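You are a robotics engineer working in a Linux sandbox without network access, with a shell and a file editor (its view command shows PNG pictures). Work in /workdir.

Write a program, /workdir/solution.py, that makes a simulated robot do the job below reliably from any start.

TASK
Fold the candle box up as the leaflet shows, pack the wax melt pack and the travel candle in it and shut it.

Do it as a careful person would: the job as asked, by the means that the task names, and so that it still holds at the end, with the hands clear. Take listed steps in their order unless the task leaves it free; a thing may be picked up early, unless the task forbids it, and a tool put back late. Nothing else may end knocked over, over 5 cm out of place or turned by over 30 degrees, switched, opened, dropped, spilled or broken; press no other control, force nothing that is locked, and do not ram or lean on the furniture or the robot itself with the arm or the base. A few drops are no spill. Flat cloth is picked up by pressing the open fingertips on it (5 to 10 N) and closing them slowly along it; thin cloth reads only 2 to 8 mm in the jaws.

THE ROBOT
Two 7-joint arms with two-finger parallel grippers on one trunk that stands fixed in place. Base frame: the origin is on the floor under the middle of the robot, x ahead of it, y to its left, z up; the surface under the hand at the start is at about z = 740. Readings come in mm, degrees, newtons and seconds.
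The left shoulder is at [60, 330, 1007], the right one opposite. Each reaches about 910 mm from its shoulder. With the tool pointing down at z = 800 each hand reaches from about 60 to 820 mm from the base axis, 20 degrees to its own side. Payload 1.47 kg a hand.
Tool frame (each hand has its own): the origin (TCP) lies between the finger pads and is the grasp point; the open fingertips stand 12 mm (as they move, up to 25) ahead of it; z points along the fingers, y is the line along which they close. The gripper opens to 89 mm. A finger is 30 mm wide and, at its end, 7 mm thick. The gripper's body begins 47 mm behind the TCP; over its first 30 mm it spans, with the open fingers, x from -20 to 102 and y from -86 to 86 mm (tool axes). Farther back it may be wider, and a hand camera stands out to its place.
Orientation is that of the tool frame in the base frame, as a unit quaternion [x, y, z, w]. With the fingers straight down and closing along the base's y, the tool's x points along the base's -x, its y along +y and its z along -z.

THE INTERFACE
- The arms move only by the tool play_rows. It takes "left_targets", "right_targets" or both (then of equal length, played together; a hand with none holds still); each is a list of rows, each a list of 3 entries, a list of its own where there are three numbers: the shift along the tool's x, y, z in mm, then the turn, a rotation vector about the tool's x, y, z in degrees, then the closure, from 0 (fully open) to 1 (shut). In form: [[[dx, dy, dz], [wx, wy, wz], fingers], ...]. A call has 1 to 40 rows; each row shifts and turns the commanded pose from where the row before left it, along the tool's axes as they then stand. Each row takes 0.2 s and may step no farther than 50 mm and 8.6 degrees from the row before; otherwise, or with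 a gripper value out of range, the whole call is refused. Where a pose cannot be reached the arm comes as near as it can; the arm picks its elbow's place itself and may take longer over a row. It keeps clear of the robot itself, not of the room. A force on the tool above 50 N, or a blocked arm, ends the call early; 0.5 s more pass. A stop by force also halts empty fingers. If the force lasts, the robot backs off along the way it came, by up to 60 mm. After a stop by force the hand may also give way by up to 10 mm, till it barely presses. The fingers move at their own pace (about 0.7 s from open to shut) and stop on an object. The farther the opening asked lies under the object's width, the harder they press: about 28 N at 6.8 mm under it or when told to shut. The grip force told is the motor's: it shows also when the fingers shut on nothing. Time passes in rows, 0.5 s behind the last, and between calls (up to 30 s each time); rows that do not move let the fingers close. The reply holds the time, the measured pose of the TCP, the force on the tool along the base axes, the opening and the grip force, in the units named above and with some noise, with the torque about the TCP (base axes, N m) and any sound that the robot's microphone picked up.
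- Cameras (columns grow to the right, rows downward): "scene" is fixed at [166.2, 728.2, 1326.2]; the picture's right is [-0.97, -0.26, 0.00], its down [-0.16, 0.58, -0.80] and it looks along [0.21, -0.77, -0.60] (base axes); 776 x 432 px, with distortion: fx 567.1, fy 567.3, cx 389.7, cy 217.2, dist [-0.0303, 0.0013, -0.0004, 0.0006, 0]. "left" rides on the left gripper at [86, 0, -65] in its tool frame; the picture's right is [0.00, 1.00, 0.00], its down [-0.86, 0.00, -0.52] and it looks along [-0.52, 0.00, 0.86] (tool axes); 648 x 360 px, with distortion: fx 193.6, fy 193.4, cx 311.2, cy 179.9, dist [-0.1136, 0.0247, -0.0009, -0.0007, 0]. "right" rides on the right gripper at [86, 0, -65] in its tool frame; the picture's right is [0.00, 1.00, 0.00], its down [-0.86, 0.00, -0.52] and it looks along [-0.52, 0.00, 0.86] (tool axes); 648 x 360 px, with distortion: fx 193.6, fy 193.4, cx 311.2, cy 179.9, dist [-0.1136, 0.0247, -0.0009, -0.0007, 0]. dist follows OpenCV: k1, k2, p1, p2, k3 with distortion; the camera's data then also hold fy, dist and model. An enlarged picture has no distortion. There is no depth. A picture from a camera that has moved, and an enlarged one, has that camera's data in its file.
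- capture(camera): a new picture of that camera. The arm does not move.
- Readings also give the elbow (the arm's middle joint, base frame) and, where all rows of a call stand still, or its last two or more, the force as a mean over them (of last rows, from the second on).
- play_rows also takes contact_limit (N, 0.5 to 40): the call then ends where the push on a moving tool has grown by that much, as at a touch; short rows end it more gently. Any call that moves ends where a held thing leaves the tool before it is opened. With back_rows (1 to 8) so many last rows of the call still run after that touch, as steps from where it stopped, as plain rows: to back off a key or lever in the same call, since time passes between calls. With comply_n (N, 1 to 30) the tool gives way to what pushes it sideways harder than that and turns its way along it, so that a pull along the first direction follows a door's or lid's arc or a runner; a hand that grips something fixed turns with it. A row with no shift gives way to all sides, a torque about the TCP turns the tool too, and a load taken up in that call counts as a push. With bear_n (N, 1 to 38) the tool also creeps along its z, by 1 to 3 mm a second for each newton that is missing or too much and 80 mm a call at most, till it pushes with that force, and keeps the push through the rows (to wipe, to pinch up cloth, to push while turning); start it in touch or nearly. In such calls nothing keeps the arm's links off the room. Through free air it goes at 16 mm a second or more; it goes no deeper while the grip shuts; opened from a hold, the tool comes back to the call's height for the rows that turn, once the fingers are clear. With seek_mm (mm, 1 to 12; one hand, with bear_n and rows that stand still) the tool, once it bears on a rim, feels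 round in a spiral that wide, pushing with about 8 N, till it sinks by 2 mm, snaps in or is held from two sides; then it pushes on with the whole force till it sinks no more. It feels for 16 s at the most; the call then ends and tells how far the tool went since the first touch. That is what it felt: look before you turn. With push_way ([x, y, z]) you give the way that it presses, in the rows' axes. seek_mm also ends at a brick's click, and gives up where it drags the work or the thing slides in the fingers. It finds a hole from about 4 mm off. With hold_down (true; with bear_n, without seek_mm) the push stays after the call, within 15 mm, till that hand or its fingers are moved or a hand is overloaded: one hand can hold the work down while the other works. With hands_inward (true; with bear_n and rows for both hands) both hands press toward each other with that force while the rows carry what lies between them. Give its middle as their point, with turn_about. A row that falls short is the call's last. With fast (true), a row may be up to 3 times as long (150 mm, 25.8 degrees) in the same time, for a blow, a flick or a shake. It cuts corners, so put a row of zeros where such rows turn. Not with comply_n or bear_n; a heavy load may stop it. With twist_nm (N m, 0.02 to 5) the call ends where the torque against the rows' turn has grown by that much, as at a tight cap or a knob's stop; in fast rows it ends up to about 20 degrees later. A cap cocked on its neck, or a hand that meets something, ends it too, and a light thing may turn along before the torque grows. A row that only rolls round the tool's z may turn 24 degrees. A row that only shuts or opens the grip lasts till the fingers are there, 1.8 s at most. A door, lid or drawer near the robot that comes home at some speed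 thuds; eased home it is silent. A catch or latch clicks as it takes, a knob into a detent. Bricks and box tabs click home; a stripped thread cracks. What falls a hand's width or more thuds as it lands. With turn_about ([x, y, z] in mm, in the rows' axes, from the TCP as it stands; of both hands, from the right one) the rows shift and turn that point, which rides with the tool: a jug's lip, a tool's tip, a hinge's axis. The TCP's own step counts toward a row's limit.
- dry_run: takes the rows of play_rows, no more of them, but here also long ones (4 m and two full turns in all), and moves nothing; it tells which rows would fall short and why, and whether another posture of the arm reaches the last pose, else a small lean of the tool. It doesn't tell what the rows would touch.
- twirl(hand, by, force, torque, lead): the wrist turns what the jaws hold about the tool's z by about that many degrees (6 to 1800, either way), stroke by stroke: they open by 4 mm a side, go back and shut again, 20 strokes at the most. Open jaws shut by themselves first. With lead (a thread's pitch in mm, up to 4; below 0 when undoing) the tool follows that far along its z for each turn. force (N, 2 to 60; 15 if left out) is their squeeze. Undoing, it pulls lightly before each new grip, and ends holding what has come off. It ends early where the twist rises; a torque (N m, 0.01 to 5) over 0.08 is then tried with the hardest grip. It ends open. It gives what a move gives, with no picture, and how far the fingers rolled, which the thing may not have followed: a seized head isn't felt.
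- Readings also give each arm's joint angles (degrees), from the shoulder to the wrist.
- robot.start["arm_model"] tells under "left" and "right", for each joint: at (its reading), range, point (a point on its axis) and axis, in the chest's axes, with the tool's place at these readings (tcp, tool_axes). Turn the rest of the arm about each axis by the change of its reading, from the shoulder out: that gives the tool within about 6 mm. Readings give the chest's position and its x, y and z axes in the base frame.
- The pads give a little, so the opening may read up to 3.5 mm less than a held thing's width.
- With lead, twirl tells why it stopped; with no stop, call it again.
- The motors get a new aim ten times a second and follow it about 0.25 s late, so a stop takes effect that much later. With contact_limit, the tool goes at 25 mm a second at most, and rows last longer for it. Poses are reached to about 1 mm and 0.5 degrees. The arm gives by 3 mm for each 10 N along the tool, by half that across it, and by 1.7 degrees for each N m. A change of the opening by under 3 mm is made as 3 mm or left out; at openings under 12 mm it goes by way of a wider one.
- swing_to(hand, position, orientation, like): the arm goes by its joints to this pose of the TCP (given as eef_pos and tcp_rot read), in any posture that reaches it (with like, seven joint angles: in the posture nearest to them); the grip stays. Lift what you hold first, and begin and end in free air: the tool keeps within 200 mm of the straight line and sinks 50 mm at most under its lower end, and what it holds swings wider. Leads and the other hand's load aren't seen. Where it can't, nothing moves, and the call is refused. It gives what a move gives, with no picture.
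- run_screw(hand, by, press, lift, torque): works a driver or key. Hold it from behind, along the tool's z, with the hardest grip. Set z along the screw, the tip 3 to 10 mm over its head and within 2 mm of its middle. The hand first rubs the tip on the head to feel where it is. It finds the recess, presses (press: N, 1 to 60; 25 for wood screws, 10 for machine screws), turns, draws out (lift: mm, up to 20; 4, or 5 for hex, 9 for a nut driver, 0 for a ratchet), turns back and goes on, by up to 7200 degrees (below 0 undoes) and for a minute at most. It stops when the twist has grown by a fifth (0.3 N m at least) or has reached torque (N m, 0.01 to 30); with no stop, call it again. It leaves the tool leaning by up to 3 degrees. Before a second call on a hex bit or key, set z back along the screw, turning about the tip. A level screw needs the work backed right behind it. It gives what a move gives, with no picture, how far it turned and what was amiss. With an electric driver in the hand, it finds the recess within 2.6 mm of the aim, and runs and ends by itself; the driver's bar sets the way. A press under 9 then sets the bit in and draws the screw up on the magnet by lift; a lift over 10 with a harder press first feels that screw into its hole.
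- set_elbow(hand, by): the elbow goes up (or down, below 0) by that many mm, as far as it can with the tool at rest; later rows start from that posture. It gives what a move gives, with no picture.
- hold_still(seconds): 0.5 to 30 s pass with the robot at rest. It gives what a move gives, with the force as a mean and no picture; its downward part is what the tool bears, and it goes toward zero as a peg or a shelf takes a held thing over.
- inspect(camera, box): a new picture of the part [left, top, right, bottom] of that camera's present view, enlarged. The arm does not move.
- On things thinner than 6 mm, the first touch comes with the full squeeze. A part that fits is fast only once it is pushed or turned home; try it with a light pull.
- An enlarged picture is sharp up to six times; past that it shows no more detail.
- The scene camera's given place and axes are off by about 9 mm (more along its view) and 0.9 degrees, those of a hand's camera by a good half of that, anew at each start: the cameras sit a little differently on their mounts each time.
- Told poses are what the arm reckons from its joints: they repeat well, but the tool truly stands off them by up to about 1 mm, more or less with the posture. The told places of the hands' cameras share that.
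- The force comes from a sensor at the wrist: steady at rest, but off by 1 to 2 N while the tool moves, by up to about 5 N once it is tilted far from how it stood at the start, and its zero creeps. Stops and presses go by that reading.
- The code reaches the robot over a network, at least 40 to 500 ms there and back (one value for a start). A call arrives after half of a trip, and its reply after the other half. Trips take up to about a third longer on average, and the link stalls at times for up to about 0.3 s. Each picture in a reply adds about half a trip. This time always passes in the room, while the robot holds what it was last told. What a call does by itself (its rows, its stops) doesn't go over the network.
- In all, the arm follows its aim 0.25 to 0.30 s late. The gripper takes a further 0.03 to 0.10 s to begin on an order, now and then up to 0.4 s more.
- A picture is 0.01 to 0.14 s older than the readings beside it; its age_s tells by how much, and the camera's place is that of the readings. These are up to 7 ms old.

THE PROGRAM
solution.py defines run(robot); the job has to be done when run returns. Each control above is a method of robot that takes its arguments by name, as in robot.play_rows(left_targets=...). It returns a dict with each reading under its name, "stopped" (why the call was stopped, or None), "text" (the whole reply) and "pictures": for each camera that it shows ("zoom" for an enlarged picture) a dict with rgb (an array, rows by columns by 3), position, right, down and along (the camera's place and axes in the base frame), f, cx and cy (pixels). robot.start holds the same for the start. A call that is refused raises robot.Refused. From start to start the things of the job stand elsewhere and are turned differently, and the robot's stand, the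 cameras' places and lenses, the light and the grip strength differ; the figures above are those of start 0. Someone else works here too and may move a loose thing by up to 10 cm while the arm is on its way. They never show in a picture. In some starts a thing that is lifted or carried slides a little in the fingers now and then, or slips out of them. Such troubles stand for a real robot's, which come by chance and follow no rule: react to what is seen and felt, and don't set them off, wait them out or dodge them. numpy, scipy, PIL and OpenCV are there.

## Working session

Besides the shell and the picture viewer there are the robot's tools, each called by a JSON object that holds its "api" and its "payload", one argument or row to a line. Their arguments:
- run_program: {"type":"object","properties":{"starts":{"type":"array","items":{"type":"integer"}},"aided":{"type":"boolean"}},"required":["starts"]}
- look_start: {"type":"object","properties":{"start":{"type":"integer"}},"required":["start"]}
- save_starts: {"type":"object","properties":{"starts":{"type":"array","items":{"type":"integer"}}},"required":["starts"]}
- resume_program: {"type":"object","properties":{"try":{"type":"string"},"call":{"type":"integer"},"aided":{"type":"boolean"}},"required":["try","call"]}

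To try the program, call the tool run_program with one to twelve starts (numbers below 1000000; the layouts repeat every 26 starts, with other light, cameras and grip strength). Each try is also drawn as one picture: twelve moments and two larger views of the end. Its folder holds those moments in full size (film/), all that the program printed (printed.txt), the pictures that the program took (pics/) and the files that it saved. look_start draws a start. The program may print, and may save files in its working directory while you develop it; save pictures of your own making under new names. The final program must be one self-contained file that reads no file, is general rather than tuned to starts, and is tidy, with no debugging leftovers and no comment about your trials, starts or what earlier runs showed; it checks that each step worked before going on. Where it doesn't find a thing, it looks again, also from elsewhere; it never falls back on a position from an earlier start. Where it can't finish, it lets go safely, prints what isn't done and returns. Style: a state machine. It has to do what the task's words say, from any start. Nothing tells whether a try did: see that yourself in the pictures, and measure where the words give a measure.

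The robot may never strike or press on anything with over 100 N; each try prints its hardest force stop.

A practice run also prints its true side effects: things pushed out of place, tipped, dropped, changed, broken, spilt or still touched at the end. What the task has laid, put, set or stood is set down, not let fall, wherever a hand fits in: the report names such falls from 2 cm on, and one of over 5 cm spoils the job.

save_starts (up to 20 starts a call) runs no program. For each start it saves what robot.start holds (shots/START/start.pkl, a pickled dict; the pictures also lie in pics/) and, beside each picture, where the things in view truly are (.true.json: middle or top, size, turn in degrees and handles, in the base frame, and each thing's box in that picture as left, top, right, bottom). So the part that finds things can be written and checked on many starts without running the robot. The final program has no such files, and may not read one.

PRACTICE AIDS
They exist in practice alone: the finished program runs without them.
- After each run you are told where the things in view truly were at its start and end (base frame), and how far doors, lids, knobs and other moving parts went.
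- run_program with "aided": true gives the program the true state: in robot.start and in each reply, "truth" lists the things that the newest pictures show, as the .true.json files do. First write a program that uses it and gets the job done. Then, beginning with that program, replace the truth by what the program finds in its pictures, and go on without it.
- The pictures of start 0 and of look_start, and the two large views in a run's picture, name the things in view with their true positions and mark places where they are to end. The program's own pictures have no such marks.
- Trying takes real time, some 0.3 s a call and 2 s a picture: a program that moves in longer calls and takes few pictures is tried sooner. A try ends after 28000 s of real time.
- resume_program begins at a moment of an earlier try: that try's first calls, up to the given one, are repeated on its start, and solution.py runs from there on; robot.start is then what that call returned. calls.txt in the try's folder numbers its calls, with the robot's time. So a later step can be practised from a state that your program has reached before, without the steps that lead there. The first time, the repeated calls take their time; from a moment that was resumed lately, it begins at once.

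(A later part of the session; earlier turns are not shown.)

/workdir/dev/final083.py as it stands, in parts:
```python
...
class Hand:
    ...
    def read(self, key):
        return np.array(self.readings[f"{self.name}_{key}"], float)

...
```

View /tmp/sheet.png

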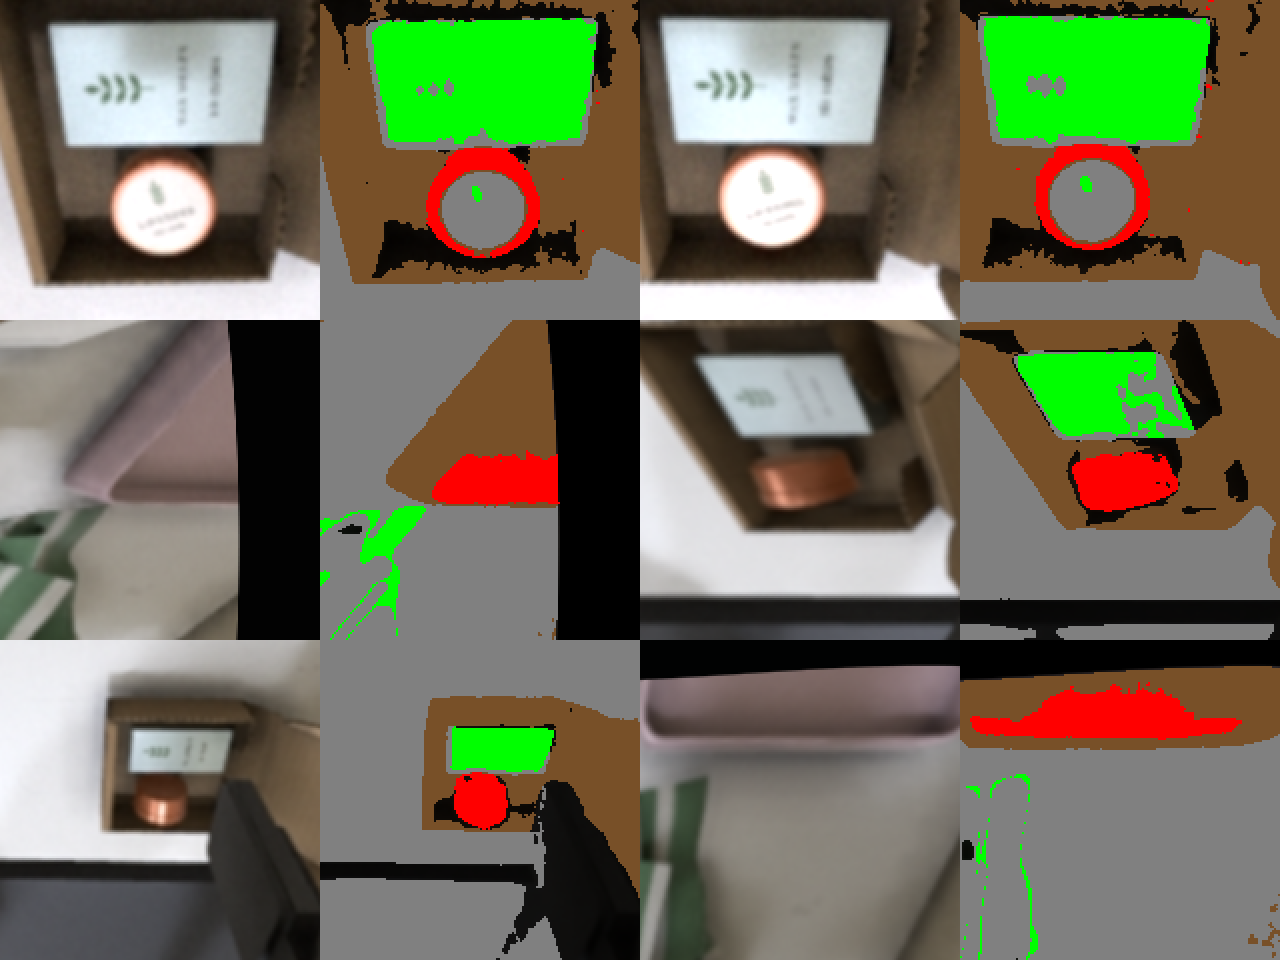

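```bash
cd /workdir && python - <<'E'
exec(open('/workdir/dev/ed.py').read())
print(open('/workdir/dev/ed.py').read())
E
grep -H "" runs/0[678]*/printed.txt | grep -v "folded, packed" | grep -i "pack_\|make_room" | cut -c1-160; cat src/fake.py
```

```text
def sub(s,a,b,n=1):
    assert s.count(a)>=1,a
    assert n!=1 or s.count(a)==1,('many',a)
    return s.replace(a,b)
def cut(s,a,b,new):
    i=s.index(a); j=s.index(b,i); return s[:i]+new+s[j:]

runs/062_start35/printed.txt:pack_wax: the wax melt pack did not reach the floor.
runs/062_start35/printed.txt:pack_wax: the wax melt pack has moved.
runs/063_start27/printed.txt:pack_candle: the box was not to be made out.
runs/063_start27/printed.txt:pack_candle: the box was not to be made out.
runs/063_start32/printed.txt:pack_candle: a pose was out of reach.
runs/063_start32/printed.txt:pack_candle: a pose was out of reach.
runs/063_start35/printed.txt:pack_candle: the box was not to be made out.
runs/063_start35/printed.txt:pack_candle: the box was not to be made out.
runs/063_start36/printed.txt:pack_candle: the box was not to be made out.
runs/063_start36/printed.txt:pack_candle: the box was not to be made out.
runs/063_start37/printed.txt:pack_candle: a pose was out of reach.
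runs/063_start37/printed.txt:pack_candle: a pose was out of reach.
runs/063_start38/printed.txt:pack_candle: the box was not to be made out.
runs/063_start38/printed.txt:pack_candle: the box was not to be made out.
runs/063_start39/printed.txt:pack_candle: the box was not to be made out.
runs/063_start39/printed.txt:pack_candle: the box was not to be made out.
runs/063_start40/printed.txt:pack_wax: the wax melt pack has moved.
runs/063_start45/printed.txt:pack_wax: the wax melt pack is not in the box.
runs/063_start45/printed.txt:pack_wax: stopped in row 6 (right hand): the arm was blocked (forearm on something outside); the commanded pose is now the measured
runs/063_start48/printed.txt:pack_candle: a pose was out of reach.
runs/063_start48/printed.txt:pack_candle: a pose was out of reach.
runs/065_start28/printed.txt:pack_wax: the box was not to be made out.
runs/065_start28/printed.txt:pack_wax: the box was not to be made out.
runs/065_start31/printed.txt:pack_candle: the travel candle has moved.
runs/065_start32/printed.txt:pack_wax: the wax melt pack slipped out.
runs/069_start52/printed.txt:pack_wax: the wax melt pack has moved.
runs/069_start52/printed.txt:pack_candle: the travel candle is not in the fingers.
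runs/072_start162/printed.txt:pack_candle: the travel candle has moved.
runs/072_start162/printed.txt:pack_candle: the box was not to be made out.
runs/072_start173/printed.txt:pack_candle: the travel candle has moved.
runs/075_start182/printed.txt:pack_wax: the wax melt pack was not found.
runs/077_start213/printed.txt:pack_candle: the travel candle has moved.
runs/077_start214/printed.txt:pack_wax: the wax melt pack has moved.
runs/077_start222/printed.txt:pack_candle: the box was not to be made out.
runs/077_start222/printed.txt:pack_candle: the travel candle has moved.
runs/082_start336/printed.txt:pack_candle: the travel candle slipped out.
runs/083_start227/printed.txt:pack_candle: the travel candle slipped out.
runs/083_start227/printed.txt:pack_candle: the travel candle was not found.
runs/083_start227/printed.txt:pack_candle: the travel candle was not found.
runs/083_start227/printed.txt:pack_candle: the travel candle was not found.
runs/083_start231/printed.txt:pack_wax: the wax melt pack has moved.
runs/083_start234/printed.txt:pack_wax: the wax melt pack has moved.
runs/083_start247/printed.txt:pack_candle: the travel candle is not to be seen in the box.
runs/083_start247/printed.txt:pack_candle: the travel candle is not to be seen in the box.
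"kinematic-only robot: checks reach, strain and code paths for the layouts"
import sys,pickle,json,glob,os
os.makedirs('/tmp/fake',exist_ok=True); os.chdir('/tmp/fake')
exec(open('/workdir/src/p1_base.py').read()+open('/workdir/src/p2_vision.py').read()+open('/workdir/src/p3_job.py').read())
import traceback
if os.environ.get('EXP'): exec(open(os.environ['EXP']).read())
OFF=len((open('/workdir/src/p1_base.py').read()+open('/workdir/src/p2_vision.py').read()).split('\n'))-1
np.set_printoptions(precision=0,suppress=True,linewidth=200)
tp=pickle.load(open('/workdir/dev/trueposes.pkl','rb'))
EDGE=[200,250,250,300,300,250,300,200,300,250,250,250,200,200,300,300,350,350,250,200,300,300,300,250,350,250]
class Fake:
    class Refused(Exception): pass
    def __init__(s,n):
        s.start=pickle.load(open(f'/workdir/shots/{n%26}/start.pkl','rb')); s.ch={h:Chain(s.start,h) for h in('left','right')}
        s.q={h:np.array(s.start[h+'_joint angles']) for h in s.ch}; s.w={h:88.8 for h in s.ch}; s.t=0; s.cmd={h:s.ch[h].forward(s.q[h])[:2] for h in s.ch}; s.rec=[]; s.bad=[]; s.costs=[]
    def reply(s,text=''):
        r=dict(stopped=None,text=text+'click',t=s.t)
        for h in s.ch:
            p,R,_,_=s.ch[h].forward(s.q[h]); r[h+'_eef_pos']=p; r[h+'_tcp_rot']=Rotation.from_matrix(R).as_quat(); r[h+'_joint angles']=s.q[h]; r[h+'_grip_width']=s.w[h]; r[h+'_contact_force']=[0,0,0]
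        return r
    def where(s):
        st=traceback.extract_stack(); f=[f for f in st if f.name in ST][-1]; g=[f for f in st if f.name in ST or f.name in ('fold_side','fold_ears','pack','lift_far_edge')][-1]; return f.name,g.lineno-OFF
    def play_rows(s,**k):
        w=s.where(); n=max(len(k.get(h+'_targets',[])) for h in s.ch); assert n<=40
        for i in range(n):
            for h in s.ch:
                if h+'_targets' not in k: continue
                d,r,g=k[h+'_targets'][i]
                assert np.linalg.norm(d)<=50 and (np.linalg.norm(r)<=8.6 or np.linalg.norm(r[:2])<.02 and np.linalg.norm(d)<.02),(d,r)
                p,R=s.cmd[h]; s.cmd[h]=(p+R@d,R@Rotation.from_rotvec(r,degrees=True).as_matrix()); s.w[h]=88.8*(1-g)
                q=s.ch[h].solve(Way(*s.cmd[h],0),s.q[h])
                if q is None: s.bad.append((*w,h))
                else: s.q[h]=q
            s.rec.append((*w,s.q['left'].copy(),s.q['right'].copy(),s.w['left'],s.w['right']))
        s.t+=.2*n+.8; return s.reply()
    def hold_still(s,seconds): s.t+=seconds+.3; return s.reply()
    def swing_to(s,hand,position,orientation,like):
        w=s.where(); q0=s.q[hand]
        for t in np.linspace(0,1,12)[1:]:
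            s.q[hand]=q0+t*(np.array(like)-q0); s.rec.append((w[0],-w[1],s.q['left'].copy(),s.q['right'].copy(),s.w['left'],s.w['right']))
        s.q[hand]=np.array(like); s.cmd[hand]=(np.array(position),Rotation.from_quat(orientation).as_matrix()); s.t+=7; s.sw.append([f for f in traceback.extract_stack() if f.name in ST][-1].name+hand[0].upper()); return s.reply()
ST=[k for k,f in vars(Job).items() if callable(f) and f.__code__.co_argcount==1 and k not in('packing_step','free_place','in_the_way','press_tabs_home','unpacked')]+['lifted_draw']
import time
class J(Job):
    TRIES=2
    def __getattribute__(s,k): return (lambda:'done') if k==os.environ.get('STOP') else object.__getattribute__(s,k)
    def locate(s,*f,**k):
        if s.noise: s.box.update({key:s.box[key]+s.rng.normal(0,sd) for key,sd in(('x',1.5),('y',2),('yaw',.6))})
        if f:
            s.nc=getattr(s,'nc',0)+1; s.box.update([WALL_LOCKED,FLAP_OUTSIDE,WINGS_IN,{**FLAP_IN,'lid':85},{**FLAP_IN,'lid':92}][s.nc-1])
        return []
    def check_packed(s,*a): pass
    def flap_hangs_out(s): return s.nc==2
    def look_for_snag(s): s.snag=None
    def look(s,*h): return []
    def require(s,*a): pass
    def push(s,h): return vec(0,0,-50)
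    def feel(s,hand,way_at,depth,*a): s.move(hand,way_at(depth)); return depth
    def seek(s,*a): pass
    def survey(s):
        c,yaw=tp[s.n]; s.box.update(x=c[0],y=c[1],yaw=yaw); m=s.box['mirror']=1 if cosd(yaw)<0 else -1
        for sw in(175,270): s.spread_hands(c[0],c[1],sw)
        s.front,s.rear=s.hands[::m]; T={}
        for f in glob.glob(f'/workdir/shots/{s.n}/pics/*.true.json'):
            j=json.load(open(f))
            for t in (j if isinstance(j,list) else j.get('things',j.get('truth',[]))): T[t['name']]=t
        ry={0:86,17:86,22:86,11:36,20:36,9:T['wax melt pack']['centre'][1]+160}.get(s.n) or T['yellow t-shirt']['centre'][1]-350; mid=ry-24
        s.right.chain.side_room=s.robot.ch['right'].side_room=509-mid; s.edge=EDGE[s.n]; s.middle=mid; s.cloths=(mid-278,mid+272)
        if s.noise: s.cloths=(mid+s.rng.uniform(-306,-256),mid+s.rng.uniform(262,284)); s.right.chain.side_room=506-sum(s.cloths)/2; s.edge+=s.rng.uniform(-3,5)
        for it in(WAX,CANDLE): t=T[it.name]; s.places[it.name]=dict(x=t['centre'][0],y=t['centre'][1],z=740,yaw=t['yaw'])
        SN={2:(-35,211),25:(-69,211),4:(37,229),15:(55,-145),5:(-45,-145),3:(0,-140)}
        if s.n in SN: s.snag=s.to_base((*SN[s.n],0))
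        elif s.n in(1,12,23): s.snag=vec(s.edge+136,mid+286,740)
        f=os.environ.get('FROM')
        if f:
            s.box.update(s.work_place(400,90,112),near=77,far=77); s.robot.rec.clear()
            if f.startswith(('pack','tuck')): s.box.update(s.work_place(440,130,95),back=46,flap=54,**WALL_LOCKED,**{'near wing':48,'far wing':48}); s.nc=1
            if f.startswith('tuck'): s.packed=[WAX.name,CANDLE.name]; s.box.update(s.free_place())
            if f=='crease_lid': s.nc=1
        return f or 'crease_near_side'
    def make_room(s):
        b=dict(s.box); r=Job.make_room(s)
        if s.unpacked(): print('room',s.n,len(s.packed),round(s.box['x']-b['x']),round(s.box['y']-b['y']))
        return r
    def take_course(s,hand,way,courses):
        if os.environ.get('V'): print(s.robot.where() if 0 else [f.lineno-OFF for f in traceback.extract_stack() if f.name in ST or f.name in('fold_side','fold_ears','pack')][-1],hand.name,way.position,*['\n    %.0f %s'%(c.cost,c.swing and c.swing.posture) for c in courses[:int(os.environ['V'])]])
        s.robot.costs.append((s.robot.where()[0],hand.name[0].upper(),courses[0].cost,courses[0].swing is not None))
        Job.take_course(s,hand,way,courses)
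def find_item(*a,**k): return None
Hand.width=property(lambda s: float(s.read('grip_width'))+(4 if 45<s.read('grip_width')<51 else 0))
for n in map(int,sys.argv[1:]):
    r=Fake(n); r.sw=[]; j=J(r); j.n=n%26; j.rng=np.random.default_rng(n); j.noise=n>=26; j.run()
    if os.environ.get('C'): print(n,' '.join('%s%s%.0f%s'%(c[0][0]+c[0].split('_')[-2][0] if '_' in c[0] else '',c[1],c[2],'*'*c[3]) for c in r.costs if c[0]!='survey'))
    pickle.dump(dict(costs=r.costs,rec=r.rec,bad=r.bad,sw=r.sw,t=r.t,middle=j.middle,mirror=j.box['mirror']),open(f'/tmp/fake/rec{n}.pkl','wb'))
```

```bash
cd /workdir && grep -H "left the tool\|slip" runs/0[5678]*/log.txt | grep -v "FAILED" | cut -c1-260 | awk -F: '{c[$1]++; if (c[$1]<=2) print}' | head -40; ls runs/083_start227; ls runs | wc -l
```

```text
runs/053_start8/log.txt:#222 t513 L1270 FK F[-3.7 0.4 -1.4]@[76 -1 73] K[3.3 -0.6 0.6]@[-23 8 84] LID=44 RW=103 LW=103 box[1 -2 0 0 0] stopped in row 4 (right hand): the held thing left the tool; the commanded pose is now the measured one
runs/053_start8/log.txt:#224 t518 L1272 FK K[-0.9 -0.7 -1.3]@[-37 -6 62] LW=86 LID=64 RW=86 box[-3 -5 0 1 0] stopped in row 6 (right hand): the held thing left the tool; the commanded pose is now the measured one
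runs/058_start2/log.txt:#190 t370 L1326 Fswing BW=2 LID=-3 box[-8 -10 11 9 9] heard: thud; stopped (right hand): the held thing left the tool; the commanded pose is now the measured one
runs/059_start0/log.txt:#283 t548 L1569 FK F[-4.8 0.6 -1.2]@[79 1 76] K[4.8 3.3 -1.1]@[-28 9 87] lq[2 -14 52 164 63 -2 -4] LID=42 RW=95 LW=83 box[1 -2 0 0 0] stopped in row 4 (right hand): the held thing left the tool; the commanded pose is now the measured on
runs/059_start0/log.txt:#285 t552 L1571 FK K[0.4 1 -3.1]@[-29 -6 63] RW=86 LW=86 t pack[475 99 755] candle[419 98 757] box[0 -4 0 0 0] stopped in row 3 (right hand): the held thing left the tool; the commanded pose is now the measured one
runs/059_start3/log.txt:#154 t302 L1019 F box[-7 -2 1 0 0] stopped in row 1 (right hand): the held thing left the tool; the commanded pose is now the measured one
runs/061_start0/log.txt:#305 t569 L1582 FK F[-4.7 1.1 -2.3]@[80 1 77] K[4.9 3.4 -0.6]@[-28 10 86] lq[6 -13 48 164 66 -2 -8] LID=42 RW=93 LW=83 stopped in row 4 (right hand): the held thing left the tool; the commanded pose is now the measured one
runs/061_start8/log.txt:#267 t618 L1582 FK F[-3.4 -0 -1.2]@[79 0 74] K[4.4 -0.3 0.7]@[-28 8 84] LID=44 RW=94 LW=81 box[1 -4 0 1 0] stopped in row 4 (right hand): the held thing left the tool; the commanded pose is now the measured one
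runs/062_start26/log.txt:#287 t551 L1592 FK F[-3 0 -1.7]@[79 -4 70] K[4.2 -0.9 0.1]@[-28 5 83] LID=44 LW=76 box[1 -9 0 1 0] stopped in row 5 (right hand): the held thing left the tool; the commanded pose is now the measured one
runs/062_start33/log.txt:#278 t509 L1592 FK F[-3.8 0.7 -2.2]@[79 -1 74] K[4 1.4 -0.5]@[-26 6 85] LID=43 RW=98 LW=84 candle[418 61 757] box[2 -4 0 1 0] stopped in row 4 (right hand): the held thing left the tool; the commanded pose is now the measured one
runs/062_start34/log.txt:#269 t512 L1592 FK F[-2.5 -0.8 -1.2]@[80 -1 74] K[3.6 -0.1 1.1]@[-28 8 83] LID=44 RW=91 LW=80 t pack[466 -41 755] candle[411 -39 757] box[0 -5 0 1 0] stopped in row 4 (right hand): the held thing left the tool; the commanded pose is no
runs/062_start42/log.txt:#276 t540 L1592 FK F[-3.6 -0 -1.6]@[79 -2 71] K[3.7 0.4 1.8]@[-27 6 80] LID=46 RW=92 box[0 -3 0 0 0] stopped in row 5 (right hand): the held thing left the tool; the commanded pose is now the measured one
runs/062_start46/log.txt:#275 t584 L1592 KF F[-3.7 -0.9 -0.8]@[79 1 77] K[4.2 0.3 0.6]@[-28 9 85] LID=43 LW=93 RW=82 box[1 -3 0 -1 0] stopped in row 4 (left hand): the held thing left the tool; the commanded pose is now the measured one
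runs/063_start39/log.txt:#68 t118 L1232 K F[-5.1 4.8 -20.7]@[-87 -24 3] RS=74 stopped in row 13 (right hand): the held thing left the tool; the commanded pose is now the measured one
runs/063_start40/log.txt:#298 t665 L1637 FK F[-4.3 0.1 -2.5]@[78 -1 74] K[3.6 1 0.1]@[-28 8 83] LID=44 RW=95 box[1 -4 0 0 0] stopped in row 4 (right hand): the held thing left the tool; the commanded pose is now the measured one
runs/063_start50/log.txt:#300 t566 L1637 FK F[-3.3 -0.1 -1.3]@[79 -1 74] K[3.8 0.8 0 ]@[-28 7 82] LID=46 RW=94 LW=82 box[0 -2 0 1 0] stopped in row 5 (right hand): the held thing left the tool; the commanded pose is now the measured one
runs/065_start29/log.txt:#295 t627 L1643 FK F[-2.9 0 -1.2]@[80 -4 69] K[4.2 0.5 1.6]@[-27 3 82] lq[-43 -26 108 146 62 7 15] LID=46 RW=92 LW=82 t pack[462 -41 755] candle[405 -39 757] box[1 -5 0 1 0] stopped in row 6 (right hand): the held thing left the tool; 
runs/065_start31/log.txt:#310 t587 L1643 FK F[-4.3 -0.1 -1.8]@[78 0 76] K[3.7 -0.4 3.2]@[-28 9 84] lq[-24 -32 85 156 85 15 -12] LID=42 RW=92 box[-1 -3 0 0 0] stopped in row 4 (right hand): the held thing left the tool; the commanded pose is now the measured on
runs/065_start32/log.txt:#224 t485 L1588 K t pack[595 -105 752] stopped in row 7 (right hand): the held thing left the tool; the commanded pose is now the measured one
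runs/065_start32/log.txt:#294 t590 L1643 FK F[-4.2 0.4 0.5]@[79 -1 72] K[3.9 0.9 0.4]@[-28 6 82] lq[-42 -26 107 146 60 7 16] LID=47 RW=93 LW=82 stopped in row 5 (right hand): the held thing left the tool; the commanded pose is now the measured one
runs/065_start35/log.txt:#285 t563 L1643 FK F[-4.5 -1.2 -2.4]@[79 0 75] K[3.1 0.5 1.5]@[-29 7 85] LID=44 RW=92 LW=81 box[0 -3 0 1 0] stopped in row 4 (right hand): the held thing left the tool; the commanded pose is now the measured one
runs/065_start41/log.txt:#345 t747 L1643 FK F[-4 0.4 -2.1]@[79 0 76] K[4.6 0.9 1.1]@[-28 9 84] LID=44 RW=93 LW=82 box[0 -2 0 1 0] stopped in row 4 (right hand): the held thing left the tool; the commanded pose is now the measured one
runs/065_start44/log.txt:#292 t610 L1643 FK F[-4 -0.7 -1.9]@[78 0 75] K[3.7 -0.1 0.8]@[-28 9 85] lq[3 -12 52 163 60 -4 -1] LID=42 RW=95 LW=82 box[1 -3 0 1 0] stopped in row 4 (right hand): the held thing left the tool; the commanded pose is now the measured on
runs/065_start45/log.txt:#285 t537 L1643 FK F[-4.6 0.5 -2.3]@[78 1 77] K[4.2 0.8 0.5]@[-28 9 85] LID=42 RW=94 box[-1 -3 0 1 0] stopped in row 4 (right hand): the held thing left the tool; the commanded pose is now the measured one
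runs/065_start47/log.txt:#275 t643 L1643 FK F[-3.5 0.4 -2.5]@[78 -1 74] K[3.5 1 0 ]@[-29 7 83] LID=45 RW=93 LW=84 t pack[466 9 755] box[0 -2 0 1 0] stopped in row 5 (right hand): the held thing left the tool; the commanded pose is now the measured one
runs/065_start51/log.txt:#84 t178 L1205 F w6.0 rq[20 -7 32 164 -7 14 128] LFE=-0 BW=0 -shirt[375 326 761] box[19 -4 12 -5 8] stopped in row 2 (right hand): the held thing left the tool; the commanded pose is now the measured one
runs/069_start52/log.txt:#272 t542 L1606 F candle[534 156 754] stopped in row 4 (left hand): the held thing left the tool; the commanded pose is now the measured one
runs/069_start52/log.txt:#328 t628 L1669 FK F[-3.9 0.3 -1.6]@[79 0 75] K[4.1 0.1 0.4]@[-27 8 84] lq[12 -13 41 166 56 -4 0] LID=42 RW=92 box[-1 -3 0 0 0] stopped in row 4 (right hand): the held thing left the tool; the commanded pose is now the measured one
runs/069_start53/log.txt:#289 t594 L1669 FK F[-4.5 0.2 -1.2]@[79 -2 75] K[1.9 0 0.1]@[-28 9 84] lq[19 -12 34 167 57 -5 -2] LID=43 RW=95 LW=82 box[1 -3 0 1 0] stopped in row 4 (right hand): the held thing left the tool; the commanded pose is now the measured on
runs/069_start62/log.txt:#299 t703 L1669 FK F[-3.8 -0.9 -0.8]@[78 -2 73] K[3.5 0.2 0.8]@[-28 7 83] lq[23 -12 28 168 53 -7 1] LID=45 LW=84 box[-1 -2 0 0 0] stopped in row 5 (right hand): the held thing left the tool; the commanded pose is now the measured one
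runs/069_start63/log.txt:#283 t543 L1669 FK F[-4.7 -0.1 -1.4]@[78 0 75] K[3.6 1.2 0.2]@[-28 9 84] LID=43 RW=95 LW=82 box[1 -3 0 0 0] stopped in row 4 (right hand): the held thing left the tool; the commanded pose is now the measured one
runs/069_start64/log.txt:#311 t572 L1669 FK F[-4.1 -0.7 -1 ]@[78 -1 76] K[2.9 -0.4 -0.7]@[-28 9 85] lq[13 -13 39 167 53 -4 4] LID=41 RW=93 box[0 -4 0 0 0] stopped in row 4 (right hand): the held thing left the tool; the commanded pose is now the measured one
runs/069_start65/log.txt:#286 t538 L1669 FK F[-4.1 -0 -1.6]@[79 -3 73] K[4.7 -0.2 -0.5]@[-27 6 82] lq[17 -11 36 165 64 -6 -8] LID=44 RW=94 box[1 -6 0 0 0] stopped in row 5 (right hand): the held thing left the tool; the commanded pose is now the measured one
runs/069_start72/log.txt:#294 t570 L1669 KF F[-3.6 -0.2 -2.3]@[79 0 76] K[3.9 0.4 0.8]@[-28 8 84] LID=44 LW=92 box[-1 -3 0 -1 0] stopped in row 4 (left hand): the held thing left the tool; the commanded pose is now the measured one
runs/071_start78/log.txt:#297 t555 L1669 FK F[-3.9 0.2 -2.1]@[79 -3 72] K[4.6 -0.6 1.1]@[-29 6 81] lq[19 -10 35 165 66 -6 -10] RW=91 LID=42 LW=78 box[0 -13 0 1 0] stopped in row 5 (right hand): the held thing left the tool; the commanded pose is now the measur
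runs/071_start80/log.txt:#78 t154 F K[-4.8 3.7 -22.8]@[-43 213 8] w5.5 rq[35 -14 -5 175 -35 8 138] LFE=-0 FL=-1 LS=53 BW=0 -shirt[381 320 759] tee[34 25 37 2] box[35 -41 2 -1 2] stopped in row 2 (right hand): the held thing left the tool; the commanded pose is
runs/071_start86/log.txt:#271 t597 L1669 FK F[-3.7 0.1 -1.7]@[80 0 75] K[3.8 -1.3 -1.1]@[-28 6 84] lq[-39 -28 104 146 65 10 12] LID=45 RW=89 LW=79 box[0 -3 0 1 0] stopped in row 4 (right hand): the held thing left the tool; the commanded pose is now the measur
runs/073_start167/log.txt:#273 t539 L1659 FK F[-3.9 -1.3 -2.7]@[78 -1 75] K[3.9 0.4 0.7]@[-27 7 85] lq[-22 -31 84 157 85 13 -12] LID=42 LW=82 t pack[456 52 755] box[1 -5 0 1 0] stopped in row 4 (right hand): the held thing left the tool; the commanded pose is 
runs/074_start167/log.txt:#273 t550 L1659 FK F[-4.2 -1.5 -2.6]@[79 -1 75] K[4 -0 0.7]@[-28 8 84] lq[-22 -33 85 158 85 14 -10] RW=92 LID=40 LW=82 box[1 -9 0 0 0] stopped in row 4 (right hand): the held thing left the tool; the commanded pose is now the measured
runs/075_start166/log.txt:#303 t566 L1697 FK F[-4.4 0.6 -0.9]@[79 0 75] K[4.1 1.5 0.4]@[-28 9 85] lq[-15 -10 65 157 78 -1 -24] LID=43 RW=94 LW=81 box[1 -3 0 1 0] stopped in row 4 (right hand): the held thing left the tool; the commanded pose is now the measure
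calls.txt
film
film.png
pics
printed.txt
solution.py
245
```

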